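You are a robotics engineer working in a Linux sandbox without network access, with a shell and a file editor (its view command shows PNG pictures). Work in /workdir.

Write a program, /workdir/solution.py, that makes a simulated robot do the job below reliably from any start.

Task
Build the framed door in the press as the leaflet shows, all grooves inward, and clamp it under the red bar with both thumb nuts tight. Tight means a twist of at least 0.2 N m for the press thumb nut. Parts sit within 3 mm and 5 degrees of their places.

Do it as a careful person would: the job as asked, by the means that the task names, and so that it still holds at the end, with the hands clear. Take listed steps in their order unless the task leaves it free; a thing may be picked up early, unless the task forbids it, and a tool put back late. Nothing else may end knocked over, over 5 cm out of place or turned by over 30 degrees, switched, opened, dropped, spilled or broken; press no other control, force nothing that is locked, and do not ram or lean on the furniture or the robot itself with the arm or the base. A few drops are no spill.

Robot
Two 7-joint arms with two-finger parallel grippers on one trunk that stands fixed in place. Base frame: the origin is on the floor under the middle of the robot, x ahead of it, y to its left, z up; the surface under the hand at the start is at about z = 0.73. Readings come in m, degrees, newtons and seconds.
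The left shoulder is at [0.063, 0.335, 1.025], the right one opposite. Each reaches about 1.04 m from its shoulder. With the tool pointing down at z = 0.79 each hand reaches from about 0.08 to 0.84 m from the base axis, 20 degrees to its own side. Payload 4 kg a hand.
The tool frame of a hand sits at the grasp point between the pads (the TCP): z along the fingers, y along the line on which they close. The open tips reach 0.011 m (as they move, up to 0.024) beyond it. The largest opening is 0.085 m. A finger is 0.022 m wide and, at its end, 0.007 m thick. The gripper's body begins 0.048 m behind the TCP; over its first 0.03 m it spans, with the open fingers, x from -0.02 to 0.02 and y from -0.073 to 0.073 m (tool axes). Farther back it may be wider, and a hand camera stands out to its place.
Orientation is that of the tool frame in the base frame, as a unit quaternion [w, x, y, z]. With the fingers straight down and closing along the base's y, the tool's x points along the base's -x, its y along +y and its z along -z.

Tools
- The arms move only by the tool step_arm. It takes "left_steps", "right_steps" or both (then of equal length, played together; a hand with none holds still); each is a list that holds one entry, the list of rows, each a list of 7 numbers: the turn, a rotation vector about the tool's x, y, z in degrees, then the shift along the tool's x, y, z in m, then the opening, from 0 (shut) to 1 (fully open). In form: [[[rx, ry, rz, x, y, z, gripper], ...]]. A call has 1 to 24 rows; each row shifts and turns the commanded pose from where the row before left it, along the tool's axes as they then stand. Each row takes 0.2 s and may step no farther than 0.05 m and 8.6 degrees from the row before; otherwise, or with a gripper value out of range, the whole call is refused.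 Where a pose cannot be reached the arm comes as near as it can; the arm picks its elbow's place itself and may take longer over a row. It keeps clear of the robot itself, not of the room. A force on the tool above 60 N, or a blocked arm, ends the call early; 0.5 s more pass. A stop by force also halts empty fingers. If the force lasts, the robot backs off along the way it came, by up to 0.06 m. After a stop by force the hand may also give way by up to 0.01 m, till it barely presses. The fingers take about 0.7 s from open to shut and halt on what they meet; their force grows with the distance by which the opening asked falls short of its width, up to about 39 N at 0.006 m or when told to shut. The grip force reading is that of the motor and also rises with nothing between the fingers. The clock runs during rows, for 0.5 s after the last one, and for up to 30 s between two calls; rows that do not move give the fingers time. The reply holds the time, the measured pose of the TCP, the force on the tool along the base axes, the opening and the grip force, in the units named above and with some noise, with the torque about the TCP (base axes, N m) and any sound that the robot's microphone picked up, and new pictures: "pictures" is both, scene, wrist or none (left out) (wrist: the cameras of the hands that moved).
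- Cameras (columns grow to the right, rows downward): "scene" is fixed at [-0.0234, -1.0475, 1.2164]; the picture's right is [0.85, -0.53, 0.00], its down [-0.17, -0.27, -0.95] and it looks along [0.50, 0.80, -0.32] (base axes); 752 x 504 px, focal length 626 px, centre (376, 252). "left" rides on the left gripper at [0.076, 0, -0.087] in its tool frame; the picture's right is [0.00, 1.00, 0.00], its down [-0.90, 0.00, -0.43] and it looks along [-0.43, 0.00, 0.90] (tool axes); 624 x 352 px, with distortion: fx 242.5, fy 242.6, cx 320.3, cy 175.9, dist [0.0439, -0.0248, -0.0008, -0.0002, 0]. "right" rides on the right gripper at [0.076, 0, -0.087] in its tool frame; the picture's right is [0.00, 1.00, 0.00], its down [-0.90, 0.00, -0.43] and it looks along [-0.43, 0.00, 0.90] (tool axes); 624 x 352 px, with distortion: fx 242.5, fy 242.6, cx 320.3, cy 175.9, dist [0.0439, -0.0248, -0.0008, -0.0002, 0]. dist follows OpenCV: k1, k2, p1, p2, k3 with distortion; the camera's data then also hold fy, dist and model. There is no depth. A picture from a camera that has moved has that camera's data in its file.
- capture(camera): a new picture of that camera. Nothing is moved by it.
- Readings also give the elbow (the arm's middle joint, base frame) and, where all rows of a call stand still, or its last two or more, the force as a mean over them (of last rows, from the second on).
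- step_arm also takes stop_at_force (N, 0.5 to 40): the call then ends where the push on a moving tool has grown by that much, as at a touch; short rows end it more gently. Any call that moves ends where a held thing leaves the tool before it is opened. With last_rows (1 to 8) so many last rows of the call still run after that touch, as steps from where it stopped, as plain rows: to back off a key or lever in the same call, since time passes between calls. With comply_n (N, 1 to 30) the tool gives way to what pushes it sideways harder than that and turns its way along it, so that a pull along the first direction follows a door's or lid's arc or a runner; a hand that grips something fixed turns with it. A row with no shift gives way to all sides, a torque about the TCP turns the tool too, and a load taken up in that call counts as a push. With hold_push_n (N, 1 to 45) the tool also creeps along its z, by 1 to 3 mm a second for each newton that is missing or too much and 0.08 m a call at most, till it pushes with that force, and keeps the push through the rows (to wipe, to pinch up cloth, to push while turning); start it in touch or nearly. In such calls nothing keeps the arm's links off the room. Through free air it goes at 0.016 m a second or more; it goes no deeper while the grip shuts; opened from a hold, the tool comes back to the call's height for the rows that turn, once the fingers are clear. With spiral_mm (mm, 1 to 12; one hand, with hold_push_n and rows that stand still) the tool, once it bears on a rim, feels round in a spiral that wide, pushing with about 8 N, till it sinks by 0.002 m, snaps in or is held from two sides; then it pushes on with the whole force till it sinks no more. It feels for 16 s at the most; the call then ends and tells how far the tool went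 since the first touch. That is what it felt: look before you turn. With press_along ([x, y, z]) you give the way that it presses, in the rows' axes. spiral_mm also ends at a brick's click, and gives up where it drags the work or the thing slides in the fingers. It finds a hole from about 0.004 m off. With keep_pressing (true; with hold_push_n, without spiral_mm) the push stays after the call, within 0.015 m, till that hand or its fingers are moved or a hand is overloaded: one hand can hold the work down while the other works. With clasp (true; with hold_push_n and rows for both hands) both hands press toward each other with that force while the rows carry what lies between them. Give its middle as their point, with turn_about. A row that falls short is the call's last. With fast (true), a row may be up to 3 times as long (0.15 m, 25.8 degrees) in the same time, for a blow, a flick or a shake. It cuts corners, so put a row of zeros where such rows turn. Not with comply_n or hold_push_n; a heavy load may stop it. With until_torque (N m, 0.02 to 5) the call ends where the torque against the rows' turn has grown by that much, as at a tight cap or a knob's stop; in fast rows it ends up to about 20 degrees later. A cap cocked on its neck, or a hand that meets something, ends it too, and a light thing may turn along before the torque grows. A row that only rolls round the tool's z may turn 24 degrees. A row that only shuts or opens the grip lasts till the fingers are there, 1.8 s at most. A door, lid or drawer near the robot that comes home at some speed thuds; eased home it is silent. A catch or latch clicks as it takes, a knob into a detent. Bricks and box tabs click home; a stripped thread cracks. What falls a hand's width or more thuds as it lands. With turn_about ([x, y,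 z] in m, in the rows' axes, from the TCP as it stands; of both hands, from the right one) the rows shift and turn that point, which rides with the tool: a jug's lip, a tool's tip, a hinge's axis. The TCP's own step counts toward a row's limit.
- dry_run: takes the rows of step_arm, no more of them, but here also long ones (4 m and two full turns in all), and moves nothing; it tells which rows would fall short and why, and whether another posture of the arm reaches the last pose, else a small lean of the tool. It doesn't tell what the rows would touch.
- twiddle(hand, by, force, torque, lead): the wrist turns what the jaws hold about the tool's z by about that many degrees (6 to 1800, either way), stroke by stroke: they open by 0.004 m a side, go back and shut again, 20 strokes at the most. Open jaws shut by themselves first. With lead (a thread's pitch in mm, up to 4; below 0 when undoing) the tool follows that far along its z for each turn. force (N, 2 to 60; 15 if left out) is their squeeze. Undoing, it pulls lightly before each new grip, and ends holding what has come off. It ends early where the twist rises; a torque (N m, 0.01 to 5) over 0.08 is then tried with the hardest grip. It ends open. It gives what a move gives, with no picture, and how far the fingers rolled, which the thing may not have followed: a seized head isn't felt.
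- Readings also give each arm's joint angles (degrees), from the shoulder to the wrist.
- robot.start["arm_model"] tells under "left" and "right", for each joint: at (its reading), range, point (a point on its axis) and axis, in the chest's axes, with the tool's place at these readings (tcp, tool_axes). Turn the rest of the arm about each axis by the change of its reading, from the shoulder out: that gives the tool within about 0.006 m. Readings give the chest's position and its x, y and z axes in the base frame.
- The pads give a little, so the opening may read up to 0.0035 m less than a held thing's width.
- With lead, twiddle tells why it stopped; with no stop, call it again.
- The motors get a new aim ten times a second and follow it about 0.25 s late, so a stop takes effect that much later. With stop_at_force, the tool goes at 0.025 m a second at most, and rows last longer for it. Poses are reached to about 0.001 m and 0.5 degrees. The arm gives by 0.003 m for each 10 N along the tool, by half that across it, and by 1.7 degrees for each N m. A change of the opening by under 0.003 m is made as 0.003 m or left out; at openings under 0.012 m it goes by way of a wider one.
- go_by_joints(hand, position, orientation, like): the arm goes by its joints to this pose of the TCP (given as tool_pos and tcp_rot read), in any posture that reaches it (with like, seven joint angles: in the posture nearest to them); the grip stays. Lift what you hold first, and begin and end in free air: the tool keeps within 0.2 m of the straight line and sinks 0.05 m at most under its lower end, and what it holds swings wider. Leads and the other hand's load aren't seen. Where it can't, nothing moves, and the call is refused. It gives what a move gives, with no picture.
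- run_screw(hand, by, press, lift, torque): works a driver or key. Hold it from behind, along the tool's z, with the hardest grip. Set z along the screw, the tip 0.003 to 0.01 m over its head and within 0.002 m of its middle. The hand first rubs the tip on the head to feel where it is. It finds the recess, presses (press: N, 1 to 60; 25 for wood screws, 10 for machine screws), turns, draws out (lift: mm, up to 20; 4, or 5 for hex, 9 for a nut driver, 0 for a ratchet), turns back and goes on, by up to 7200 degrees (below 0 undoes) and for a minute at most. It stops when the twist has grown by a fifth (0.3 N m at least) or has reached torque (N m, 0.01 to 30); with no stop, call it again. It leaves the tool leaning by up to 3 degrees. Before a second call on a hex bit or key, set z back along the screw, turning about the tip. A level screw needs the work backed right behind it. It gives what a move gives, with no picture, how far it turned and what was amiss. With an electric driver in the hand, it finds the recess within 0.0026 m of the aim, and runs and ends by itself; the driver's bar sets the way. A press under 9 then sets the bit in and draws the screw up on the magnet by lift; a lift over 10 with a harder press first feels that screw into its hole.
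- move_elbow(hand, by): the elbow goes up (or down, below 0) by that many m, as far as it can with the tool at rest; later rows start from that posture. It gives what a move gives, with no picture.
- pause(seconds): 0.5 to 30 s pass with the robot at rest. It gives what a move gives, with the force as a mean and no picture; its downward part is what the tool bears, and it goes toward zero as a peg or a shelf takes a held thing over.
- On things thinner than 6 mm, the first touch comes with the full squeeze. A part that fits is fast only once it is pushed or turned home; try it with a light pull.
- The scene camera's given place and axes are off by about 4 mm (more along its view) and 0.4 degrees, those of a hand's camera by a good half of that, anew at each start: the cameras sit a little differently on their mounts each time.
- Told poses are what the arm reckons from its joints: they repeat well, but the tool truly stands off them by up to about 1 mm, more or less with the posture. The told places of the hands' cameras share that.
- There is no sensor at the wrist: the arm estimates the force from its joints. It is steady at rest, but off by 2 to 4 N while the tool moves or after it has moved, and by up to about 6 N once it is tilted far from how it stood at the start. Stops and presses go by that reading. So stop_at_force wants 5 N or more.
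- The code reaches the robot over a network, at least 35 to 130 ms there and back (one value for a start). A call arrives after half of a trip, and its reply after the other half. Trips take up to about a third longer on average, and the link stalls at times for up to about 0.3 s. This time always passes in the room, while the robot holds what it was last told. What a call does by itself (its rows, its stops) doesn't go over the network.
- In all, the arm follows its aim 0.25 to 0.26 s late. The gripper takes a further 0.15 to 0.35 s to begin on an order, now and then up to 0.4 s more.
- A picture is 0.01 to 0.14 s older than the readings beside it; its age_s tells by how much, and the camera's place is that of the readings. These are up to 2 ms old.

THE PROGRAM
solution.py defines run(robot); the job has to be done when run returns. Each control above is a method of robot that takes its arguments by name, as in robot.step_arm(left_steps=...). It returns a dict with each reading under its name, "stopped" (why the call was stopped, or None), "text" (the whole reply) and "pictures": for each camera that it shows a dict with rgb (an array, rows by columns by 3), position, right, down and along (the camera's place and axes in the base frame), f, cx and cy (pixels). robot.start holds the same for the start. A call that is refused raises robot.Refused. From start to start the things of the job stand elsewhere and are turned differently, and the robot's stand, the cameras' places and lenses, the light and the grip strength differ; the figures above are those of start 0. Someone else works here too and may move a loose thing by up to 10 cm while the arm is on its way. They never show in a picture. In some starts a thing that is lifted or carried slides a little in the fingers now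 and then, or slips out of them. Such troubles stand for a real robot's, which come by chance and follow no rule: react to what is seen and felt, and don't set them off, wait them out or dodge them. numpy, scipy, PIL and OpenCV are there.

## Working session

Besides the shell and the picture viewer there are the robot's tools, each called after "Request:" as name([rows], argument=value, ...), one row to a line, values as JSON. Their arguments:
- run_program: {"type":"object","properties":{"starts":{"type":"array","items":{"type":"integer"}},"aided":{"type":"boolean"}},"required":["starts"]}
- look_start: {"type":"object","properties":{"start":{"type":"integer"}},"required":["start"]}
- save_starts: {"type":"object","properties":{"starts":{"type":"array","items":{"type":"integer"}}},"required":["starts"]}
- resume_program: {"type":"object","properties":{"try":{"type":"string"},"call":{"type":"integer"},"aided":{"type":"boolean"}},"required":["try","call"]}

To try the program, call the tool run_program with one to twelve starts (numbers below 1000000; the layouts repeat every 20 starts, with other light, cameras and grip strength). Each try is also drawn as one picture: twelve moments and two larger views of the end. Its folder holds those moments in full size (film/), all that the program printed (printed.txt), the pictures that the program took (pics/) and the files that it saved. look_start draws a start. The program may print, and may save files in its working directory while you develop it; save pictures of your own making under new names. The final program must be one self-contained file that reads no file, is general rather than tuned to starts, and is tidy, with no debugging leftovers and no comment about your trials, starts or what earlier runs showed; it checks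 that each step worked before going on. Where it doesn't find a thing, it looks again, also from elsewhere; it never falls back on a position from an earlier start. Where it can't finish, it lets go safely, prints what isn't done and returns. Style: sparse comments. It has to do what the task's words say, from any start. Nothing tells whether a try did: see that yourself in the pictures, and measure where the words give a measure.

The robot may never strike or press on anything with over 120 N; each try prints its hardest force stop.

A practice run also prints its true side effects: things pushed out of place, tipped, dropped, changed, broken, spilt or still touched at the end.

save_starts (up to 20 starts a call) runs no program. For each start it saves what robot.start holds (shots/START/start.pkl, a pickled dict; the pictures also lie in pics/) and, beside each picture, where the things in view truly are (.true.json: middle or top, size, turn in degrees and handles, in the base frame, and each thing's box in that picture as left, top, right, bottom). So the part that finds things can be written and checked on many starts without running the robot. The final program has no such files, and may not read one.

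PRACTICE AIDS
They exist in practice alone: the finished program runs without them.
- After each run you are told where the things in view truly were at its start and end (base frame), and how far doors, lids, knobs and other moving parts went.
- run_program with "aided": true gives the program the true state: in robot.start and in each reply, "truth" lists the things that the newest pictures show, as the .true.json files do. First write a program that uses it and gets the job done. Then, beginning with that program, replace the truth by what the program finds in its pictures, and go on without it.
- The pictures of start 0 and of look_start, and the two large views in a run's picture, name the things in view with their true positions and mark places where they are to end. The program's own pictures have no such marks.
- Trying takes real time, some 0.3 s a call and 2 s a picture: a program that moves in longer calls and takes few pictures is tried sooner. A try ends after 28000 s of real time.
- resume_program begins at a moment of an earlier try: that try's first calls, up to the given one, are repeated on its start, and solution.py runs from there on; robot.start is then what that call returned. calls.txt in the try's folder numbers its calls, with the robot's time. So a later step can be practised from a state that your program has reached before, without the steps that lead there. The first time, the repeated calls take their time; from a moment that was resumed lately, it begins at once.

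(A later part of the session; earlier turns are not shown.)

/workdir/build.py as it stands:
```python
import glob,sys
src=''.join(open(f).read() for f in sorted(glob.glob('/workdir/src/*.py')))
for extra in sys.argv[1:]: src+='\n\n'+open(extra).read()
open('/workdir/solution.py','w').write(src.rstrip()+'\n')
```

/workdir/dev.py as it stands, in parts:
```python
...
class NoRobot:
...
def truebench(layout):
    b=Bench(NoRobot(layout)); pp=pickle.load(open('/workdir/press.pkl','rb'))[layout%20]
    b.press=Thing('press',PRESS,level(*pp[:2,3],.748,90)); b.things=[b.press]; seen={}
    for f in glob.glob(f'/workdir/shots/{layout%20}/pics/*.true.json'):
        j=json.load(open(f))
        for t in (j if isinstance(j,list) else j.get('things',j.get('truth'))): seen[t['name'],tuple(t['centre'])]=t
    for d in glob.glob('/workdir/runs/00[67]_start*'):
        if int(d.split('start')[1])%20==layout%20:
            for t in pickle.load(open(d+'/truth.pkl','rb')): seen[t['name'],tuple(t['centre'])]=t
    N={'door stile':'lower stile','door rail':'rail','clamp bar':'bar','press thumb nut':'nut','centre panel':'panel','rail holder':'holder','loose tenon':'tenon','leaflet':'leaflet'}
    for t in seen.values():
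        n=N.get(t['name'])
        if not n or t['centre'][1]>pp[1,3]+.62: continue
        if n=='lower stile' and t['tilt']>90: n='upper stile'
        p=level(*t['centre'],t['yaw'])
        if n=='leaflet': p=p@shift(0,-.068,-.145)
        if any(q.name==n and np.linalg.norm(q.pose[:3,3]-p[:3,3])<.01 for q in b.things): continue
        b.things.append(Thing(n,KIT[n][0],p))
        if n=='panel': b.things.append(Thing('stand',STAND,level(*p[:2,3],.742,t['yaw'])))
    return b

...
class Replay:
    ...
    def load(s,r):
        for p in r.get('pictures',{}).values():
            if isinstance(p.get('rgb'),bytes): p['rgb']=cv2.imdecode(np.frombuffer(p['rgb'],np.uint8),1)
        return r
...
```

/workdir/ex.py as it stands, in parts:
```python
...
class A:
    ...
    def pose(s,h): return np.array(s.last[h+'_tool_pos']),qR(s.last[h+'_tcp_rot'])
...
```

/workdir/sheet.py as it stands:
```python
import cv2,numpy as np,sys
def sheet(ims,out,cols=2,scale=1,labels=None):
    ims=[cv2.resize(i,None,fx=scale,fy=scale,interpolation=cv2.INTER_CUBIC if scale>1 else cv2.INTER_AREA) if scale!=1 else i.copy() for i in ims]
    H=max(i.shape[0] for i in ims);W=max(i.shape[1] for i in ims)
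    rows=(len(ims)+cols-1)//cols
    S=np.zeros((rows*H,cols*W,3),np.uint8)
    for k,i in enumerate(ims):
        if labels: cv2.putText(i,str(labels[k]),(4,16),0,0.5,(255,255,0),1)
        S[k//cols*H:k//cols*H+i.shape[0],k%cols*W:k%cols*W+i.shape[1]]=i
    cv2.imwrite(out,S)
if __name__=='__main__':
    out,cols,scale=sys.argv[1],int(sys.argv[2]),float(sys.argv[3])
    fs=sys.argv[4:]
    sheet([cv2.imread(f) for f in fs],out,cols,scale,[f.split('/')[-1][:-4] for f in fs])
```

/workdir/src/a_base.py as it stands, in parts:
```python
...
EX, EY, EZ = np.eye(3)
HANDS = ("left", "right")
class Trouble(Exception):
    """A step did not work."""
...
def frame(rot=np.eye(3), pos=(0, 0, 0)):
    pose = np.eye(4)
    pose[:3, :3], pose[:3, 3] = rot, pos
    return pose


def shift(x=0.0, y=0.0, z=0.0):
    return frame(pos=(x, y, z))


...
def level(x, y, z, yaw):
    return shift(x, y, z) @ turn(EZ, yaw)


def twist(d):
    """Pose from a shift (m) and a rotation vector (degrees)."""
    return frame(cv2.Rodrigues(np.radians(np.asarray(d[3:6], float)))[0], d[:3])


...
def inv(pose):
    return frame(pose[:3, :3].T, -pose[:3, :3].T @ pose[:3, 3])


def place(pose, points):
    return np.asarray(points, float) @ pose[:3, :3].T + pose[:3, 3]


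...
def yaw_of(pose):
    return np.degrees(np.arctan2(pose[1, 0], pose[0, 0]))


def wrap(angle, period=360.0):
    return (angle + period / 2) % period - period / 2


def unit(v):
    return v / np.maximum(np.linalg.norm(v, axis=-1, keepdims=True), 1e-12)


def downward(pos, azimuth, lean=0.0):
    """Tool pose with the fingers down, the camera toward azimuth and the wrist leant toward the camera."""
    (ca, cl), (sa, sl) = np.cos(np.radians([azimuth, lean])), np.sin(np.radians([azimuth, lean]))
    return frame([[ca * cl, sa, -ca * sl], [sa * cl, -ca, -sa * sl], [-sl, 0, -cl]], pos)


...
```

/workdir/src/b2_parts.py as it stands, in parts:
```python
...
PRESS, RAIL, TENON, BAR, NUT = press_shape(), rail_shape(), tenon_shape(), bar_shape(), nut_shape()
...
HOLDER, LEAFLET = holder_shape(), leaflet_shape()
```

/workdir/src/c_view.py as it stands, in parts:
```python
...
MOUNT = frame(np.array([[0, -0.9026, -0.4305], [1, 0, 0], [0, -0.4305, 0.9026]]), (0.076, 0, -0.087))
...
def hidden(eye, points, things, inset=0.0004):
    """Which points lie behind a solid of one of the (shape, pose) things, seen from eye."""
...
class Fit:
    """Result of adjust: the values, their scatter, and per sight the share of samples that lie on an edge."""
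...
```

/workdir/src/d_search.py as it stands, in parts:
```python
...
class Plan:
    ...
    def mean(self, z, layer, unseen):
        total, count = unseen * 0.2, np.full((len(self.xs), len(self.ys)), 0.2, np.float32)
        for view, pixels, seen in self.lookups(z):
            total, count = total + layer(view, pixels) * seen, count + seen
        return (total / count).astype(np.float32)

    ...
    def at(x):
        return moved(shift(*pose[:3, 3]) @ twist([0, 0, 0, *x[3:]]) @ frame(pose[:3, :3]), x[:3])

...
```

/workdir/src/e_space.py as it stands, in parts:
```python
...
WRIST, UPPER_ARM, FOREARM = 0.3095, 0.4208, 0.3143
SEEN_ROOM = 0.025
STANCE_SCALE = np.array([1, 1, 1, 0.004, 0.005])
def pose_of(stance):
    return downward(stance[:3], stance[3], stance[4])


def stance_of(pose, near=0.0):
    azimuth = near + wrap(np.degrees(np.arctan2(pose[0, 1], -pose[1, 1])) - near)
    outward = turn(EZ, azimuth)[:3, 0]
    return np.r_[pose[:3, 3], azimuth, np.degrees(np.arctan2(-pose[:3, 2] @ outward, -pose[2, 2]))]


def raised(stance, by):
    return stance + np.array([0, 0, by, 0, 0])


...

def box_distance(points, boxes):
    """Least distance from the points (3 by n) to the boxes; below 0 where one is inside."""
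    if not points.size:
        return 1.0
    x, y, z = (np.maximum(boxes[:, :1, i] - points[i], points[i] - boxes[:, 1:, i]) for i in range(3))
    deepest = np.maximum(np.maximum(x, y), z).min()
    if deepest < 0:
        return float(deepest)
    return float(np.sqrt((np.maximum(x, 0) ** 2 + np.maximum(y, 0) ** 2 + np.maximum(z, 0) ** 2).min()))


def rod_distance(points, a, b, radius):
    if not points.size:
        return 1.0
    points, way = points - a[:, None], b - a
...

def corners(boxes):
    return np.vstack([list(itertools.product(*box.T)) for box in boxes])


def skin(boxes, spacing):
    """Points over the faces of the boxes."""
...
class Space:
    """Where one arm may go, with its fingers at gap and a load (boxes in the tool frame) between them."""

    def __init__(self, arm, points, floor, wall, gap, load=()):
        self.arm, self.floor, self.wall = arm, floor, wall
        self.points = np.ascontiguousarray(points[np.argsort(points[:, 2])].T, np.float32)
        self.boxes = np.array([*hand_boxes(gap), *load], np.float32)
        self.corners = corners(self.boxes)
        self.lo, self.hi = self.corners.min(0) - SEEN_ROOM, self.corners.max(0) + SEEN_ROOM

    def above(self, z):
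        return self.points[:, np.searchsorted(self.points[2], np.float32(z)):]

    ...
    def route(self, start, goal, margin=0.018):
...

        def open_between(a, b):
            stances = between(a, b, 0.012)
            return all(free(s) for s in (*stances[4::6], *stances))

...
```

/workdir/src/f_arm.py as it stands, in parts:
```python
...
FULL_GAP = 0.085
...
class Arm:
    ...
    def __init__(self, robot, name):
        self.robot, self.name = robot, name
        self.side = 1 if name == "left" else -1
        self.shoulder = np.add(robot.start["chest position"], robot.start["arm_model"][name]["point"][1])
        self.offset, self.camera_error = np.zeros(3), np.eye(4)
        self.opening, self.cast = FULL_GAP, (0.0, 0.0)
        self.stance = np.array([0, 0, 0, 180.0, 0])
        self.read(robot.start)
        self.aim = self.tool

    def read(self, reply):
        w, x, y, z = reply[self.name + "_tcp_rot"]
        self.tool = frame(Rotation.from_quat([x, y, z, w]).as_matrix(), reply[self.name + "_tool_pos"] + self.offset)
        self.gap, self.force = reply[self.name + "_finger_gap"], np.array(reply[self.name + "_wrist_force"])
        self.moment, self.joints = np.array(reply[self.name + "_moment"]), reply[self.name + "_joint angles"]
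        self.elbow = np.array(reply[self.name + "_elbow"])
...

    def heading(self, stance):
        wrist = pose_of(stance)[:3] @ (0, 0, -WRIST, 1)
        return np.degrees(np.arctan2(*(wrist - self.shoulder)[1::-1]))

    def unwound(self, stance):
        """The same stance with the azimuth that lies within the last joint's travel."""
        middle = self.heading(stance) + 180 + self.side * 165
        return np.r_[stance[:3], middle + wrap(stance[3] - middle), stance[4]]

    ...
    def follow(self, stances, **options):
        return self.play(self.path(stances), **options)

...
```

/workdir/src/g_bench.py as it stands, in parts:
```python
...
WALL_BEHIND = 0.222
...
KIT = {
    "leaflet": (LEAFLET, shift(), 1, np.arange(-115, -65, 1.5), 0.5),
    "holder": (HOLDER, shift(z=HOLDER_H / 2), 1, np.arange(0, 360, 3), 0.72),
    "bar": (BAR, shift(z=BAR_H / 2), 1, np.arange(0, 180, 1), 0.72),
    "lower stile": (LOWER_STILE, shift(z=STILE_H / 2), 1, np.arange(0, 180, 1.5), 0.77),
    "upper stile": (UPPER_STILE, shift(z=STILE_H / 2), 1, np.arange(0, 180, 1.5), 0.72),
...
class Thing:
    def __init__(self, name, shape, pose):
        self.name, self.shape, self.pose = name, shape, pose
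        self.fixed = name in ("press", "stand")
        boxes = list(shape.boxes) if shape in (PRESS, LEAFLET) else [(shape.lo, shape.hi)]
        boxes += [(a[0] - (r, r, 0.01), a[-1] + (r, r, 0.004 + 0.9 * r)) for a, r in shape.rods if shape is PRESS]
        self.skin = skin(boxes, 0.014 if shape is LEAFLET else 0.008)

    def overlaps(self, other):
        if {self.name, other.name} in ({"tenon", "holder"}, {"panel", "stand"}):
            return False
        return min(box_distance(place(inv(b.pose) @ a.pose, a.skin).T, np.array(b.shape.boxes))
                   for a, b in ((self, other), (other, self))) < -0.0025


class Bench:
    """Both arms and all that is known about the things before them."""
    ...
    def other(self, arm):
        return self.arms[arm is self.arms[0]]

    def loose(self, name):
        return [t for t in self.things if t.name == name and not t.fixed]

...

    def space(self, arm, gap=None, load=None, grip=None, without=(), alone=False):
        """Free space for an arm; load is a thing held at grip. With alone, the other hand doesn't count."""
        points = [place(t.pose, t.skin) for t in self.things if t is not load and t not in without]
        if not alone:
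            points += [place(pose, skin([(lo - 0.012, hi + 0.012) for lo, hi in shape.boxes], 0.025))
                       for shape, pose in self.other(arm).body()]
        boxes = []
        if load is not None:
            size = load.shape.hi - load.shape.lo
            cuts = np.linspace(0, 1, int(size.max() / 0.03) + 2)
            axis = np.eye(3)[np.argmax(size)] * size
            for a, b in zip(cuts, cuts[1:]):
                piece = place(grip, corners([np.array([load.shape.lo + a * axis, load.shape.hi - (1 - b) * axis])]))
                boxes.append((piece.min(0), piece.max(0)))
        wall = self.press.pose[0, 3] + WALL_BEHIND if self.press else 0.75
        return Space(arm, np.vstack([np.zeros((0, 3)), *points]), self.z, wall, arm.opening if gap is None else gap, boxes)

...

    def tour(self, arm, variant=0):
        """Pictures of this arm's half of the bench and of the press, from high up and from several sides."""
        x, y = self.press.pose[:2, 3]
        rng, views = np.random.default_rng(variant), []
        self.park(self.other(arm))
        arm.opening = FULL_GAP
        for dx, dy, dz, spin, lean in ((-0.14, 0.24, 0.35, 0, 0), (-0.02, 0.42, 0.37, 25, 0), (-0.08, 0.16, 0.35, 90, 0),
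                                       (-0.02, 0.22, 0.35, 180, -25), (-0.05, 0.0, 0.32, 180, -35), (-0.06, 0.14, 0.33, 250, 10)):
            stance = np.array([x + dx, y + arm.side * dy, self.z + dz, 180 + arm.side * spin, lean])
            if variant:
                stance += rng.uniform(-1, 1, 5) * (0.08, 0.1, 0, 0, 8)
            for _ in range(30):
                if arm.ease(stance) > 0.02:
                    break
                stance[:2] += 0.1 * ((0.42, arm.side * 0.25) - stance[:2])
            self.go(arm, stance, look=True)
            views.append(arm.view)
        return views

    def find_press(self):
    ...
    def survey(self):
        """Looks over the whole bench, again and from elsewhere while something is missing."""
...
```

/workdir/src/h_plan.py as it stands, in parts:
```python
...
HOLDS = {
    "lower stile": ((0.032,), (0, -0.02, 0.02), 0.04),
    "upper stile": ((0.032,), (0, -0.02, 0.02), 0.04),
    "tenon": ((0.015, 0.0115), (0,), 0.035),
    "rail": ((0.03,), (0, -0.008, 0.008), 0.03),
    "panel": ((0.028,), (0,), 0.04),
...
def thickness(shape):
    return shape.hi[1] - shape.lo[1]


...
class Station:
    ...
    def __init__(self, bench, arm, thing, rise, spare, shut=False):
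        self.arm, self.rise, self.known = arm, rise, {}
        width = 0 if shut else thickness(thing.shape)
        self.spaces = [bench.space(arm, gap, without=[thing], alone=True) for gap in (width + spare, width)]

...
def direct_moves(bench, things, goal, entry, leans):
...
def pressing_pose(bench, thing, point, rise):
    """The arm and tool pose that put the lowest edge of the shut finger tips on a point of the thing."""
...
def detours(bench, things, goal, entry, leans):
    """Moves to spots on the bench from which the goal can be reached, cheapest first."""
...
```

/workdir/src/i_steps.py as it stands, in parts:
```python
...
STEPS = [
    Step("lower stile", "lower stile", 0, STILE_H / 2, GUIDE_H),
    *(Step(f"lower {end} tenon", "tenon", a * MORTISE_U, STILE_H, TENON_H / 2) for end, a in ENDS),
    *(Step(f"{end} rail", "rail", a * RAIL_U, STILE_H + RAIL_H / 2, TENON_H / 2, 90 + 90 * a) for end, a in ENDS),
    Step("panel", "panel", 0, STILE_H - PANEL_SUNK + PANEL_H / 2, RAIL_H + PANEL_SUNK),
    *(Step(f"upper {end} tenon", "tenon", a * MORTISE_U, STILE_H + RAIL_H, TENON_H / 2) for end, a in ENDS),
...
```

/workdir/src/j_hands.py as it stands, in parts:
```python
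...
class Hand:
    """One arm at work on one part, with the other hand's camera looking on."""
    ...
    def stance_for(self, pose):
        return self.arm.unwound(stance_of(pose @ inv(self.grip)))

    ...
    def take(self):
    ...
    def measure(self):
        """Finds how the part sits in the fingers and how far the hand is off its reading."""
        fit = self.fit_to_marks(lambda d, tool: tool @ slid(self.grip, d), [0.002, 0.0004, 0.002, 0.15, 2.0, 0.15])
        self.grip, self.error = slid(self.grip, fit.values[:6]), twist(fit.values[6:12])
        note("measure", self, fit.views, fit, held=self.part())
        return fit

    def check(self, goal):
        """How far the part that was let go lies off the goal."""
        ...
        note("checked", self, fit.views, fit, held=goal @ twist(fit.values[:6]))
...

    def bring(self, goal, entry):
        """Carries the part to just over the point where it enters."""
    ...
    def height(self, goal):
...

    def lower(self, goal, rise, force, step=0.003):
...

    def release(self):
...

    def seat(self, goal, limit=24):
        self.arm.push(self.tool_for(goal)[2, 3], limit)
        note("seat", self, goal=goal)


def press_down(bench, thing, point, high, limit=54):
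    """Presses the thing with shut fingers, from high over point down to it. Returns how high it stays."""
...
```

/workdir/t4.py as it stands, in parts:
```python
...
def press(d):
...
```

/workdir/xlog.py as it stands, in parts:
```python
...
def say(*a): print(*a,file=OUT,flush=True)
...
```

View /workdir/runs/015_start22/film.png

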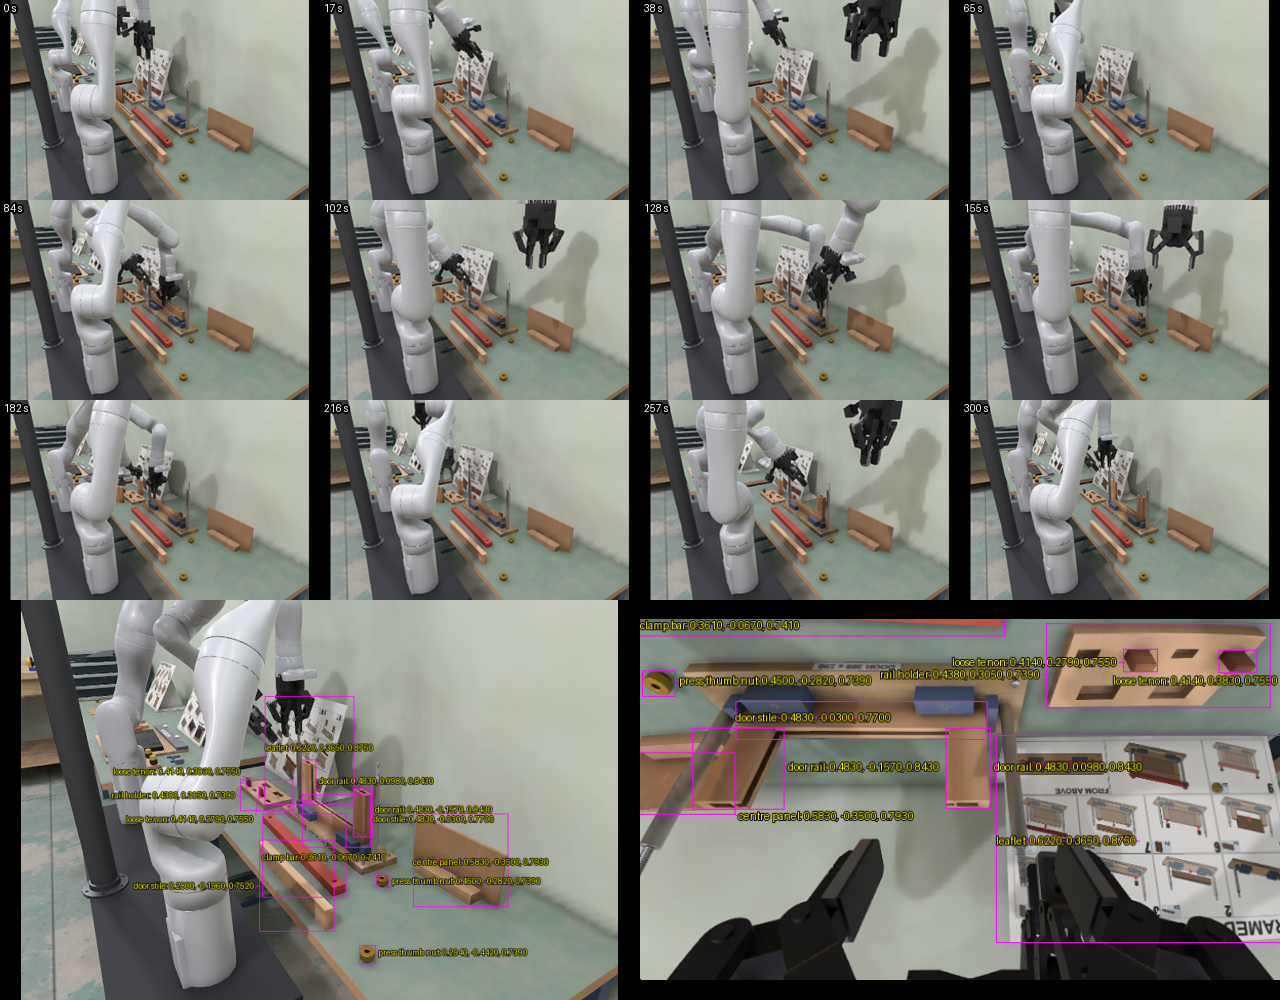

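```bash
cd /workdir && python - <<'E'
s=open('src/e_space.py').read()
a=s.index('def box_distance'); b=s.index('def corners')
s=s[:a]+'''def box_distance(points, boxes):
    """Distance from each point (3 by n) to the nearest of the boxes; below 0 where it is inside."""
    x, y, z = (np.maximum(boxes[:, :1, i] - points[i], points[i] - boxes[:, 1:, i]) for i in range(3))
    outside = np.sqrt(np.maximum(x, 0) ** 2 + np.maximum(y, 0) ** 2 + np.maximum(z, 0) ** 2)
    return (outside + np.minimum(np.maximum(np.maximum(x, y), z), 0)).min(0)


def rod_distance(points, a, b, radius):
    points, way = points - a[:, None], b - a
    off = points - way[:, None] * np.clip(way @ points / (way @ way), 0, 1)
    return np.sqrt(off[0] ** 2 + off[1] ** 2 + off[2] ** 2) - radius


'''+s[b:]
a=s.index('    def above(self'); b=s.index('        def open_between')
s=s[:a]+'''    def distances(self, pose):
        """How far the hand and forearm are from each point, then from the bench and the wall, up to SEEN_ROOM."""
        outer, back = place(pose, self.corners), inv(pose).astype(np.float32)
        wrist = pose[:3, 3] - WRIST * pose[:3, 2]
        forearm = wrist + 0.25 * unit(self.arm.shoulder - wrist)
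        lowest = outer[:, 2].min()
        low, high = np.searchsorted(self.points[2], np.float32([lowest - SEEN_ROOM, min(wrist[2], forearm[2]) - 0.075]))
        room = np.full(self.points.shape[1] + 2, SEEN_ROOM, np.float32)
        room[high:-2] = rod_distance(self.points[:, high:], wrist, forearm, 0.05)
        room[-2:] = lowest - self.floor, self.wall - max(outer[:, 0].max(), wrist[0] + 0.05)
        x, y, z = local = back[:3, :3] @ self.points[:, low:] + back[:3, 3:]
        near = np.flatnonzero((x > self.lo[0]) & (x < self.hi[0]) & (y > self.lo[1]) & (y < self.hi[1]) & (z < self.hi[2]))
        local = local[:, near]
        hand = np.minimum(box_distance(local, self.boxes), rod_distance(local, -0.125 * EZ, -WRIST * EZ, 0.04))
        room[low + near] = np.minimum(room[low + near], hand)
        return np.minimum(room, SEEN_ROOM)

    def clearance(self, pose):
        return float(self.distances(pose).min())

    def route(self, start, goal, margin=0.018):
        """Stances that lead from start to goal, or None. Only what is near at an end may be near on the way."""
        ends = [(end, self.distances(pose_of(end)) - 0.002, min(self.arm.ease(end), 0) - 1e-6) for end in (start, goal)]

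        def free(stance):
            need, slack = margin, 0
            for end, room, ease in ends:
                away = np.linalg.norm((stance - end) * STANCE_SCALE)
                need = np.minimum(need, room + 0.2 * max(away - 0.03, 0))
                slack = min(slack, ease + 0.5 * max(away - 0.05, 0))
            return self.arm.ease(stance) >= slack and (self.distances(pose_of(stance)) >= need).all()

'''+s[b:]
open('src/e_space.py','w').write(s)
s=open('src/g_bench.py').read()
s=s.replace("np.array(b.shape.boxes))\n","np.array(b.shape.boxes)).min()\n")
open('src/g_bench.py','w').write(s)
s=open('src/f_arm.py').read()
s=s.replace('''        self.read(robot.start)
        self.aim = self.tool
''','''        self.read(robot.start)
        self.resume()

    def resume(self):
        """Takes the measured pose as the commanded one, and the wrist's winding from its last joint."""
        self.aim = self.tool
        self.stance = stance_of(self.tool, self.unwound_azimuth(self.stance) - self.side * self.joints[6])
''')
s=s.replace('''    def heading(self, stance):
        wrist = pose_of(stance)[:3] @ (0, 0, -WRIST, 1)
        return np.degrees(np.arctan2(*(wrist - self.shoulder)[1::-1]))
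''','''    def unwound_azimuth(self, stance):
        """The azimuth at which the last joint stands at the middle of its travel."""
        wrist = pose_of(stance)[:3] @ (0, 0, -WRIST, 1)
        return np.degrees(np.arctan2(*(wrist - self.shoulder)[1::-1])) + 180 + self.side * 165
''').replace("middle = self.heading(stance) + 180 + self.side * 165","middle = self.unwound_azimuth(stance)")
open('src/f_arm.py','w').write(s)
E
cat > t14.py <<'E'
exec(open('dev.py').read())
for L in range(20):
    b=Bench(NoRobot(L)); print(L,[(a.stance.round(2).tolist(),round(a.joints[6]),round(a.ease(a.stance),3)) for a in b.arms])
b=truebench(2); a=b.arms[0]; sp=b.space(a); t=time.time()
for i in range(200): sp.clearance(pose_of(np.array([.48,.1,.85,270,5])))
print((time.time()-t)/200, sp.points.shape)
E
python t14.py
```

```text
0 [([0.35, 0.13, 1.19, 179.92, -0.13], 146, np.float64(0.045)), ([0.43, -0.18, 1.09, 180.04, -0.02], 146, np.float64(0.079))]
1 [([0.43, 0.17, 1.1, 179.91, 0.2], 150, np.float64(0.08)), ([0.41, -0.2, 1.09, 179.86, 0.01], 143, np.float64(0.073))]
2 [([0.39, 0.38, 1.18, 540.12, -0.0], -152, np.float64(-0.013)), ([0.37, -0.05, 1.06, 180.12, 0.02], 136, np.float64(0.117))]
3 [([0.39, 0.38, 1.14, 180.16, 0.1], 147, np.float64(0.016)), ([0.38, 0.0, 1.09, 180.13, 0.02], 134, np.float64(0.1))]
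4 [([0.45, 0.31, 1.1, 179.94, -0.21], 138, np.float64(0.039)), ([0.45, -0.07, 1.1, 180.0, -0.13], 140, np.float64(0.087))]
5 [([0.36, 0.1, 1.15, 179.95, 0.07], 143, np.float64(0.072)), ([0.42, -0.19, 1.1, 180.03, -0.09], 148, np.float64(0.076))]
6 [([0.45, 0.36, 1.11, 179.93, 0.1], 155, np.float64(0.025)), ([0.37, -0.05, 1.16, 179.96, 0.02], 138, np.float64(0.057))]
7 [([0.37, 0.27, 1.17, 180.06, -0.01], 144, np.float64(0.054)), ([0.36, -0.11, 1.18, 179.98, 0.08], 143, np.float64(0.054))]
8 [([0.35, 0.15, 1.18, 180.1, -0.03], 148, np.float64(0.056)), ([0.44, -0.13, 1.1, 180.06, 0.01], 144, np.float64(0.089))]
9 [([0.35, 0.13, 1.18, 179.94, -0.13], 146, np.float64(0.05)), ([0.36, -0.13, 1.18, 179.89, 0.01], 145, np.float64(0.05))]
10 [([0.4, 0.23, 1.12, 180.05, -0.02], 152, np.float64(0.065)), ([0.45, -0.1, 1.13, 180.13, 0.04], 143, np.float64(0.074))]
11 [([0.44, 0.14, 1.1, 180.08, 0.06], 142, np.float64(0.087)), ([0.4, -0.22, 1.16, 180.05, 0.06], 140, np.float64(0.067))]
12 [([0.36, 0.11, 1.18, 180.02, -0.07], 142, np.float64(0.052)), ([0.42, -0.18, 1.12, 180.05, -0.02], 145, np.float64(0.078))]
13 [([0.4, 0.23, 1.17, 180.13, 0.08], 131, np.float64(0.064)), ([0.36, -0.1, 1.15, 179.97, 0.02], 142, np.float64(0.074))]
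14 [([0.4, 0.22, 1.17, 180.18, 0.09], 155, np.float64(0.064)), ([0.37, -0.06, 1.18, 180.16, -0.0], 139, np.float64(0.045))]
15 [([0.41, 0.36, 1.16, 540.06, 0.12], -152, np.float64(-0.019)), ([0.38, -0.03, 1.06, 179.88, 0.06], 135, np.float64(0.121))]
16 [([0.38, 0.39, 1.16, 540.14, 0.1], -170, np.float64(-0.009)), ([0.38, -0.02, 1.13, 180.09, 0.13], 136, np.float64(0.08))]
17 [([0.42, 0.35, 1.1, 179.87, 0.04], 139, np.float64(0.025)), ([0.37, -0.05, 1.14, 179.82, 0.04], 138, np.float64(0.073))]
18 [([0.4, 0.23, 1.1, 180.12, -0.07], 137, np.float64(0.066)), ([0.45, -0.1, 1.13, 180.09, -0.02], 143, np.float64(0.075))]
19 [([0.41, 0.21, 1.14, 180.11, 0.1], 158, np.float64(0.071)), ([0.43, -0.17, 1.11, 180.21, 0.18], 147, np.float64(0.081))]Traceback (most recent call last):
  File "/workdir/t14.py", line 4, in <module>
    b=truebench(2); a=b.arms[0]; sp=b.space(a); t=time.time()
  File "<string>", line 56, in truebench
FileNotFoundError: [Errno 2] No such file or directory: '/workdir/runs/007_start22/truth.pkl'
```

```bash
cd /workdir && sed -i "s#runs/00\[67\]_start#runs/006_start#" dev.py && python t14.py | tail -1 && cat >> xlog.py <<'E'
class Pk(pickle.Pickler):
    def persistent_id(s,o):
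        if isinstance(o,Logged): return 'robot'
        if isinstance(o,View): return 'none'
        if isinstance(o,(type,Shape)):
            for k,v in globals().items():
                if v is o and not k.startswith('_'): return k
def checkpoint(tag,*objs):
    Pk(open(f'cp_{tag}.pkl','wb')).dump((len(LOG)-1+BASE[0],objs)); say('cp',tag,'call',len(LOG)-1+BASE[0])
BASE=[0]
def restore(robot,path):
    class U(pickle.Unpickler):
        def persistent_load(s,k): return robot if k=='robot' else None if k=='none' else globals()[k]
    BASE[0],objs=U(open(path,'rb')).load(); return objs
E
cat > x2.py <<'E'
def run(robot):
    b=Bench(robot); b.find_press(); say('missing',b.survey())
    for k,st in enumerate(STEPS[:6]):
        checkpoint(k,b)
        goal=b.press.pose@st.home
        m=next(direct_moves(b,b.loose(st.name),goal,st.entry,st.leans))
        say('==',st.label,m.arm.name,stance_of(m.goal@inv(m.grip))[3:].round())
        h=Hand(b,m); h.take()
        h.bring(m.goal,st.entry)
        if st.name=='panel': h.measure(); checkpoint('panel',b,h,m.goal); return
        if st.name=='lower stile': h.lower(m.goal,0.017,10,0.0015)
        else:
            h.lower(m.goal,-0.003,10)
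            if h.height(m.goal)>st.entry-0.003: 
                h.measure(); return
            h.seat(m.goal,24)
        h.release(); f=h.check(m.goal); m.thing.pose=m.goal@twist(f.values[:6])
        if f.values[2]>0.0012:
            say('pressed',press_down(b,m.thing,place(m.goal,(0,0,m.thing.shape.hi[2])),f.values[2])); h.check(m.goal)
        m.thing.pose=m.goal; m.thing.fixed=True
E
python build.py x2.py xlog.py
```

```text
0.00019901752471923828 (3, 12684)
```

Request:
run_program(starts=[22,23,24], aided=true)

```text
start 22: the program crashed; ended at 176 s after 71 calls; force stops 0; side effects: frame tenon3 is still touched; picture: runs/016_start22/film.png
truly, at the start (base frame, m): door stile middle [0.301, 0.142, 0.752], turned -89.0 degrees; door stile middle [0.28, -0.196, 0.752], turned -90.0 degrees; door rail middle [0.348, 0.284, 0.78], turned -56.0 degrees; door rail middle [0.513, 0.34, 0.78], turned 92.0 degrees; loose tenon middle [0.414, 0.383, 0.755], turned -90.0 degrees; loose tenon middle [0.414, 0.331, 0.755], turned -90.0 degrees; loose tenon middle [0.414, 0.279, 0.755], turned -90.0 degrees; loose tenon middle [0.414, 0.227, 0.755], turned -90.0 degrees; centre panel middle [0.583, -0.35, 0.793], turned -87.0 degrees; clamp bar middle [0.361, -0.067, 0.741], turned -92.0 degrees; press thumb nut middle [0.294, -0.442, 0.739], turned -26.0 degrees; press thumb nut middle [0.45, -0.282, 0.739], turned -92.0 degrees; leaflet middle [0.622, 0.365, 0.875], turned -90.0 degrees; rail holder middle [0.438, 0.305, 0.739], turned -90.0 degrees
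truly, at the end (base frame, m): door stile middle [0.483, -0.03, 0.77], turned 90.0 degrees; door stile middle [0.28, -0.196, 0.752], turned -90.0 degrees; door rail middle [0.348, 0.284, 0.78], turned -56.0 degrees; door rail middle [0.513, 0.34, 0.78], turned 92.0 degrees; loose tenon middle [0.414, 0.383, 0.755], turned -90.0 degrees; loose tenon middle [0.483, -0.157, 0.793], turned -90.0 degrees; loose tenon middle [0.414, 0.279, 0.755], turned -90.0 degrees; loose tenon middle [0.483, 0.097, 0.819], turned -90.0 degrees; centre panel middle [0.583, -0.35, 0.793], turned -87.0 degrees; clamp bar middle [0.361, -0.067, 0.741], turned -92.0 degrees; press thumb nut middle [0.294, -0.442, 0.739], turned -26.0 degrees; press thumb nut middle [0.45, -0.282, 0.739], turned -92.0 degrees; rail holder middle [0.438, 0.305, 0.739], turned -90.0 degrees; leaflet middle [0.622, 0.365, 0.875], turned -90.0 degrees
Traceback (most recent call last):
  File "solution.py", line 1490, in run
    try: _run(Logged(robot))
         ~~~~^^^^^^^^^^^^^^^
  File "solution.py", line 1444, in run
    h.bring(m.goal,st.entry)
    ~~~~~~~^^^^^^^^^^^^^^^^^
  File "solution.py", line 1399, in bring
    self.bench.watch(self.helper, points, [self.thing])
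    ~~~~~~~~~~~~~~~~^^^^^^^^^^^^^^^^^^^^^^^^^^^^^^^^^^^
  File "solution.py", line 1004, in watch
    self.go(arm, best[1], exact=False)
    ~~~~~~~^^^^^^^^^^^^^^^^^^^^^^^^^^^
  File "solution.py", line 973, in go
    raise Trouble("no free way for the %s hand" % arm.name)
<run_path>.Trouble: no free way for the right hand

start 23: the program crashed; ended at 231 s after 102 calls; force stops 0; side effects: none; picture: runs/016_start23/film.png
truly, at the start (base frame, m): door stile middle [0.33, 0.309, 0.752], turned 88.0 degrees; door stile middle [0.273, -0.231, 0.752], turned -90.0 degrees; door rail middle [0.625, 0.026, 0.78], turned 134.0 degrees; door rail middle [0.466, 0.482, 0.78], turned 61.0 degrees; loose tenon middle [0.402, 0.376, 0.755], turned -96.0 degrees; loose tenon middle [0.397, 0.325, 0.755], turned -96.0 degrees; loose tenon middle [0.392, 0.273, 0.755], turned -96.0 degrees; loose tenon middle [0.386, 0.221, 0.755], turned -96.0 degrees; centre panel middle [0.576, -0.312, 0.793], turned -99.0 degrees; clamp bar middle [0.377, -0.073, 0.741], turned -93.0 degrees; press thumb nut middle [0.468, -0.341, 0.739], turned 79.0 degrees; press thumb nut middle [0.486, -0.28, 0.739], turned -67.0 degrees; leaflet middle [0.617, 0.344, 0.875], turned -90.0 degrees; rail holder middle [0.418, 0.296, 0.739], turned -96.0 degrees
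truly, at the end (base frame, m): door stile middle [0.483, -0.03, 0.77], turned -90.0 degrees; door stile middle [0.273, -0.231, 0.752], turned -90.0 degrees; door rail middle [0.625, 0.026, 0.78], turned 134.0 degrees; door rail middle [0.466, 0.482, 0.78], turned 61.0 degrees; loose tenon middle [0.402, 0.376, 0.755], turned -96.0 degrees; loose tenon middle [0.483, 0.097, 0.793], turned 90.0 degrees; loose tenon middle [0.483, -0.157, 0.793], turned -90.0 degrees; loose tenon middle [0.386, 0.221, 0.755], turned -96.0 degrees; centre panel middle [0.576, -0.312, 0.793], turned -99.0 degrees; clamp bar middle [0.377, -0.073, 0.741], turned -93.0 degrees; press thumb nut middle [0.468, -0.341, 0.739], turned 79.0 degrees; press thumb nut middle [0.486, -0.28, 0.739], turned -67.0 degrees; rail holder middle [0.418, 0.296, 0.739], turned -96.0 degrees; leaflet middle [0.617, 0.344, 0.875], turned -90.0 degrees; panel holder middle [0.576, -0.312, 0.742], turned -99.0 degrees
Traceback (most recent call last):
  File "solution.py", line 1490, in run
    try: _run(Logged(robot))
         ~~~~^^^^^^^^^^^^^^^
  File "solution.py", line 1443, in run
    h=Hand(b,m); h.take()
                 ~~~~~~^^
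  File "solution.py", line 1333, in take
    bench.park(self.helper)
    ~~~~~~~~~~^^^^^^^^^^^^^
  File "solution.py", line 982, in park
    self.go(arm, stance)
    ~~~~~~~^^^^^^^^^^^^^
  File "solution.py", line 973, in go
    raise Trouble("no free way for the %s hand" % arm.name)
<run_path>.Trouble: no free way for the left hand

start 24: the program crashed; ended at 147 s after 58 calls; force stops 0; side effects: none; picture: runs/016_start24/film.png
truly, at the start (base frame, m): door stile middle [0.434, 0.214, 0.752], turned -90.0 degrees; door stile middle [0.45, -0.271, 0.752], turned -97.0 degrees; door rail middle [0.497, 0.271, 0.78], turned 35.0 degrees; door rail middle [0.513, 0.412, 0.78], turned 30.0 degrees; loose tenon middle [0.564, 0.333, 0.755], turned -90.0 degrees; loose tenon middle [0.564, 0.281, 0.755], turned -90.0 degrees; loose tenon middle [0.564, 0.229, 0.755], turned -90.0 degrees; loose tenon middle [0.564, 0.177, 0.755], turned -90.0 degrees; centre panel middle [0.743, -0.292, 0.793], turned -128.0 degrees; clamp bar middle [0.531, -0.084, 0.741], turned -86.0 degrees; press thumb nut middle [0.731, -0.15, 0.739], turned -94.0 degrees; press thumb nut middle [0.502, -0.523, 0.739], turned 109.0 degrees; rail holder middle [0.588, 0.255, 0.739], turned -90.0 degrees; leaflet middle [0.75, 0.278, 0.875], turned -84.0 degrees
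truly, at the end (base frame, m): door stile middle [0.633, -0.08, 0.77], turned 90.0 degrees; door stile middle [0.45, -0.271, 0.752], turned -97.0 degrees; door rail middle [0.497, 0.271, 0.78], turned 35.0 degrees; door rail middle [0.513, 0.412, 0.78], turned 30.0 degrees; loose tenon middle [0.564, 0.281, 0.755], turned -90.0 degrees; loose tenon middle [0.564, 0.229, 0.755], turned -90.0 degrees; loose tenon middle [0.633, -0.207, 0.793], turned 90.0 degrees; centre panel middle [0.743, -0.292, 0.793], turned -128.0 degrees; clamp bar middle [0.531, -0.084, 0.741], turned -86.0 degrees; press thumb nut middle [0.731, -0.15, 0.739], turned -94.0 degrees; press thumb nut middle [0.502, -0.523, 0.739], turned 109.0 degrees; panel holder middle [0.743, -0.292, 0.742], turned -128.0 degrees
Traceback (most recent call last):
  File "solution.py", line 1490, in run
    try: _run(Logged(robot))
         ~~~~^^^^^^^^^^^^^^^
  File "solution.py", line 1443, in run
    h=Hand(b,m); h.take()
                 ~~~~~~^^
  File "solution.py", line 1333, in take
    bench.park(self.helper)
    ~~~~~~~~~~^^^^^^^^^^^^^
  File "solution.py", line 982, in park
    self.go(arm, stance)
    ~~~~~~~^^^^^^^^^^^^^
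  File "solution.py", line 973, in go
    raise Trouble("no free way for the %s hand" % arm.name)
<run_path>.Trouble: no free way for the right hand
```

```bash
cd /workdir && python - <<'E'
s=open('src/e_space.py').read()
s=s.replace('''    def __init__(self, arm, points, floor, wall, gap, load=()):
        self.arm, self.floor, self.wall = arm, floor, wall
        self.points = np.ascontiguousarray(points[np.argsort(points[:, 2])].T, np.float32)
''','''    def __init__(self, arm, clouds, floor, wall, gap, load=()):
        self.arm, self.floor, self.wall = arm, floor, wall
        points = np.vstack([np.zeros((0, 3)), *clouds])
        order = np.argsort(points[:, 2])
        self.points = np.ascontiguousarray(points[order].T, np.float32)
        self.owners = np.r_[np.repeat(np.arange(len(clouds)), [len(c) for c in clouds])[order], len(clouds), len(clouds) + 1]
''')
s=s.replace('''    def route(self, start''','''    def nearness(self, stance):
        """For each point, how near the hand is to the thing that it belongs to."""
        room = np.full(self.owners[-1] + 1, SEEN_ROOM, np.float32)
        np.minimum.at(room, self.owners, self.distances(pose_of(stance)))
        return room[self.owners]

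    def route(self, start''')
s=s.replace("ends = [(end, self.distances(pose_of(end)) - 0.002,","ends = [(end, self.nearness(end) - 0.002,")
open('src/e_space.py','w').write(s)

s=open('src/g_bench.py').read()
s=s.replace('''        self.skin = skin(boxes, 0.014 if shape is LEAFLET else 0.008)
''','''        self.skin = skin(boxes, 0.014 if shape is LEAFLET else 0.008)
        self.skins = [skin([box], 0.008) for box in boxes] if shape is PRESS else [self.skin]
''')
a=s.index('    def space(self'); b=s.index('    def tour(self')
s=s[:a]+'''    def space(self, arm, gap=None, load=None, grip=None, without=(), rises=(0,)):
        """Free space for an arm; load is a thing held at grip. The other hand counts as raised by each of rises."""
        clouds = [place(t.pose, cloud) for t in self.things if t is not load and t not in without for cloud in t.skins]
        if rises:
            body = np.vstack([place(pose, skin([(lo - 0.012, hi + 0.012) for lo, hi in shape.boxes], 0.025))
                              for shape, pose in self.other(arm).body()])
            clouds.append(np.vstack([body + rise * EZ for rise in rises]))
        boxes = []
        if load is not None:
            size = load.shape.hi - load.shape.lo
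            cuts = np.linspace(0, 1, int(size.max() / 0.03) + 2)
            axis = np.eye(3)[np.argmax(size)] * size
            for a, b in zip(cuts, cuts[1:]):
                piece = place(grip, corners([np.array([load.shape.lo + a * axis, load.shape.hi - (1 - b) * axis])]))
                boxes.append((piece.min(0), piece.max(0)))
        wall = self.press.pose[0, 3] + WALL_BEHIND if self.press else 0.75
        return Space(arm, clouds, self.z, wall, arm.opening if gap is None else gap, boxes)

    def way(self, arm, stance, load=None, grip=None):
        return self.space(arm, load=load, grip=grip).route(stance_of(arm.aim, arm.stance[3]), stance)

    def go(self, arm, stance, load=None, grip=None, way=None, exact=True, **options):
        """Takes a hand to a stance by a free way."""
        way = way or self.way(arm, stance, load, grip)
        if way is None:
            raise Trouble("no free way for the %s hand" % arm.name)
        if arm.follow(way, **options):
            raise Trouble("the %s hand was stopped: %s" % (arm.name, arm.stopped))
        if exact and np.linalg.norm(arm.tool[:3, 3] - stance[:3]) > 0.006:
            raise Trouble("the %s hand fell short" % arm.name)

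    def park(self, arm, alone=False):
        """Takes a hand out to its side; the other one makes way if it must and alone isn't set."""
        stance = np.array([0.36, arm.side * 0.52, self.z + 0.42, 180 + arm.side * 90, 0])
        if np.linalg.norm(arm.stance[:3] - stance[:3]) > 0.02:
            way = self.way(arm, stance)
            if way is None and not alone:
                self.park(self.other(arm), True)
            self.go(arm, stance, way=way)

    def watch(self, arm, points, without=(), rises=(0,)):
        """Takes a hand to where its camera sees the points from the front."""
        middle, options = np.mean(points, 0), []
        solids = [*self.solids(*without), *self.other(arm).body()]
        arm.opening = FULL_GAP
        space = self.space(arm, rises=rises)
        for side, slope, distance, skew in itertools.product(range(-15, 76, 15), (58, 48, 38), (0.18, 0.23, 0.29, 0.36), (0, -25, 25)):
            azimuth = 180 - arm.side * side
            eye = place(downward(middle, azimuth, slope), -distance * EZ)
            aim = downward((0, 0, 0), azimuth + skew, slope - 12)
            stance = arm.unwound(np.r_[eye - place(aim, MOUNT[:3, 3]), azimuth + skew, slope - 12])
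            if arm.ease(stance) > 0.012 and space.clearance(pose_of(stance)) > 0.022:
                cost = distance * 6 + abs(side) / 70 + (58 - slope) / 50 + abs(skew) / 120
                options.append((cost + 3 * hidden(eye, points, solids).mean(), stance))
        for _, stance in sorted(options, key=lambda option: option[0])[:12]:
            way = self.way(arm, stance)
            if way:
                return self.go(arm, stance, way=way, exact=False)

'''+s[b:]
open('src/g_bench.py','w').write(s)
s=open('src/h_plan.py').read()
s=s.replace("without=[thing], alone=True)","without=[thing], rises=())")
open('src/h_plan.py','w').write(s)
s=open('src/j_hands.py').read()
s=s.replace("self.bench.watch(self.helper, points, [self.thing])","self.bench.watch(self.helper, points, [self.thing], np.linspace(-entry - 0.008, max(0.05 - entry, 0), 4))")
open('src/j_hands.py','w').write(s)
E
cat > fake.py <<'E'
exec(open('dev.py').read())
def note(*a,**k): pass
def trace(*a,**k): pass
class Fake:
    """perfect kinematics, no pictures"""
    class Refused(Exception): pass
    def __init__(s,layout):
        s.start=dict(NoRobot(layout).start); s.start['pictures']={}; s.r=dict(s.start); s.T={}; s.n=0; s.rows=0; s.hook=None
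        for h in HANDS:
            w,x,y,z=s.r[h+'_tcp_rot']; s.T[h]=frame(Rotation.from_quat([x,y,z,w]).as_matrix(),s.r[h+'_tool_pos'])
    def step_arm(s,**k):
        s.n+=1
        for h in HANDS:
            for r in k.get(h+'_steps',[[]])[0]:
                assert np.linalg.norm(r[3:6])<=.05 and np.linalg.norm(r[:3])<=8.6,r
                s.T[h]=s.T[h]@twist([*r[3:6],*r[:3]]); s.r[h+'_finger_gap']=r[6]*.085; s.rows+=1
            T=s.T[h]; x,y,z,w=Rotation.from_matrix(T[:3,:3]).as_quat(); s.r[h+'_tcp_rot']=[w,x,y,z]; s.r[h+'_tool_pos']=T[:3,3].copy()
            sh=np.array([.063,.335*(1 if h=='left' else -1),1.025]); wr=T[:3,3]-WRIST*T[:3,2]; sp=wr-sh; L=np.linalg.norm(sp); al=sp/L
            sag=np.arccos(np.clip((L*L+FOREARM**2-UPPER_ARM**2)/(2*L*FOREARM),-1,1))
            s.r[h+'_elbow']=wr-FOREARM*(al*np.cos(sag)-unit(EZ-al*al[2])*np.sin(sag))
        if s.hook: s.hook(s)
        return dict(s.r,stopped=None)
def fakebench(L):
    t=truebench(L); b=Bench(Fake(L)); b.things=t.things; b.press=t.press; return b
E
cat > t15.py <<'E'
exec(open('fake.py').read())
for L in range(20):
    b=truebench(L); cnt={n:len(b.loose(n)) for n in KIT}; short=[f'{n}{cnt[n]}' for n in KIT if cnt[n]!=KIT[n][2]]
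    if short: print(L,short)
E
python t15.py; ls runs/006_start20
```

```text
10 ['leaflet0']
12 ['holder0']
13 ['leaflet0', 'holder0']
cal.pkl
calls.txt
film
film.png
pics
printed.txt
solution.py
things.pkl
truth.pkl
views.pkl
```

```bash
cd /workdir && python - <<'E'
s=open('dev.py').read()
s=s.replace("""    return b

class End""","""    if not b.loose('leaflet'): b.things.append(Thing('leaflet',LEAFLET,level(pp[0,3]+.07,pp[1,3]+.39,.73,-90)))
    if not b.loose('holder'):
        T=b.loose('tenon'); c=np.mean([t.pose[:3,3] for t in T],0); b.things.append(Thing('holder',HOLDER,level(*c[:2],.739,-90+wrap(yaw_of(T[0].pose)+90,180))@shift(0,.024,0)))
    return b

class End""")
open('dev.py','w').write(s)
E
cat > src/k_job.py <<'E'


# ---------------------------------------------------------------- the job

def can_carry(bench, move, rise):
    """Whether there is a free way from the lifted part to over its goal."""
    arm, name = move.arm, move.thing.name
    start, goal = (raised(arm.unwound(stance_of(pose @ inv(move.grip))), by)
                   for pose, by in ((move.start, HOLDS[name][2]), (move.goal, rise)))
    return bench.space(arm, thickness(move.thing.shape), move.thing, move.grip, rises=()).route(start, goal) is not None


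def choose(bench, step):
    """The best way to bring a part home; where no hand can do that at once, the part is first set down elsewhere."""
    goal, things = bench.press.pose @ step.home, bench.loose(step.name)
    for _ in range(2):
        for move in itertools.islice(direct_moves(bench, things, goal, step.entry, step.leans), 12):
            if can_carry(bench, move, step.entry + 0.025):
                return move
        for move in detours(bench, things, goal, step.entry, step.leans):
            if can_carry(bench, move, HOLDS[step.name][2]):
                hand = Hand(bench, move)
                hand.take()
                hand.set_down(move.goal)
                break
    raise Trouble("no hand can bring the %s" % step.label)
E
python - <<'E'
s=open('/workdir/src/j_hands.py').read()
s=s.replace('''    def seat(self''','''    def set_down(self, goal):
        """Leaves the part on the bench."""
        self.bench.go(self.arm, raised(self.stance_for(goal), HOLDS[self.thing.name][2]), self.thing, self.grip)
        self.lower(goal, -0.003, 6)
        self.release()
        self.thing.pose = goal

    def seat(self''')
open('/workdir/src/j_hands.py','w').write(s)
E
cat > t16.py <<'E'
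exec(open('fake.py').read())
OK=Fit(np.zeros(18),np.zeros(18),[100],[100])
def refine(views,shape,pose,*a,**k): return pose,OK
Hand.measure=lambda s: OK
Hand.check=lambda s,g: OK
W=[0]
def hook(f):
    for h in HANDS:
        if f.r[h+'_finger_gap']==0: f.r[h+'_finger_gap']=W[0]
for L in (range(int(sys.argv[1]),20,2) if len(sys.argv)<3 else map(int,sys.argv[1:])):
    b=fakebench(L); b.robot.hook=hook; out=[]; t0=time.time()
    for a in b.arms: b.park(a)
    for st in STEPS:
        W[0]=thickness(KIT[st.name][0]); n0=b.robot.n; goal=b.press.pose@st.home
        try:
            m=choose(b,st); tag='D' if b.robot.n>n0 else ''
            h=Hand(b,m); h.take(); h.bring(m.goal,st.entry); far=np.linalg.norm(h.helper.tool[:3,3]-goal[:3,3])
            h.lower(m.goal,0,10); h.release(); m.thing.pose=m.goal; m.thing.fixed=True
            out.append(f"{st.name[:1]}{tag}:{m.arm.name[0].upper()}{h.arm.stance[4]:.0f}/{m.cost:.1f}"+('/NOWATCH' if far>.4 else ''))
            if st.name=='tenon':
                try: W[0]=0; pressing_pose(b,m.thing,place(m.goal,(0,0,.019)),.02)
                except Trouble: out.append('NOPRESS')
        except Trouble as e:
            out.append(f'[{st.label}: {e}]'); t=b.loose(st.name)[0]; t.pose=goal; t.fixed=True
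            b2=fakebench(L); b2.things=b.things; b2.press=b.press; b=b2; b.robot.hook=hook
    print(L,b.press.pose[:2,3].round(2),round(time.time()-t0),b.robot.rows,*out,flush=True)
E
export OPENBLAS_NUM_THREADS=1; (timeout 550 python t16.py 0 > o1.txt 2>&1 &) ; timeout 550 python t16.py 1 > o2.txt 2>&1; sleep 5; cat o1.txt o2.txt
```

```text
Traceback (most recent call last):
  File "/workdir/t16.py", line 17, in <module>
    h=Hand(b,m); h.take(); h.bring(m.goal,st.entry); far=np.linalg.norm(h.helper.tool[:3,3]-goal[:3,3])
                           ~~~~~~~^^^^^^^^^^^^^^^^^
  File "/workdir/src/j_hands.py", line 114, in bring
    self.bench.watch(self.helper, points, [self.thing], np.linspace(-entry - 0.008, max(0.05 - entry, 0), 4))
    ~~~~~~~~~~~~~~~~^^^^^^^^^^^^^^^^^^^^^^^^^^^^^^^^^^^^^^^^^^^^^^^^^^^^^^^^^^^^^^^^^^^^^^^^^^^^^^^^^^^^^^^^^
  File "/workdir/src/g_bench.py", line 100, in watch
    space = self.space(arm, rises=rises)
  File "/workdir/src/g_bench.py", line 58, in space
    if rises:
       ^^^^^
ValueError: The truth value of an array with more than one element is ambiguous. Use a.any() or a.all()
Traceback (most recent call last):
  File "/workdir/t16.py", line 17, in <module>
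    h=Hand(b,m); h.take(); h.bring(m.goal,st.entry); far=np.linalg.norm(h.helper.tool[:3,3]-goal[:3,3])
                           ~~~~~~~^^^^^^^^^^^^^^^^^
  File "/workdir/src/j_hands.py", line 114, in bring
    self.bench.watch(self.helper, points, [self.thing], np.linspace(-entry - 0.008, max(0.05 - entry, 0), 4))
    ~~~~~~~~~~~~~~~~^^^^^^^^^^^^^^^^^^^^^^^^^^^^^^^^^^^^^^^^^^^^^^^^^^^^^^^^^^^^^^^^^^^^^^^^^^^^^^^^^^^^^^^^^
  File "/workdir/src/g_bench.py", line 100, in watch
    space = self.space(arm, rises=rises)
  File "/workdir/src/g_bench.py", line 58, in space
    if rises:
       ^^^^^
ValueError: The truth value of an array with more than one element is ambiguous. Use a.any() or a.all()
```

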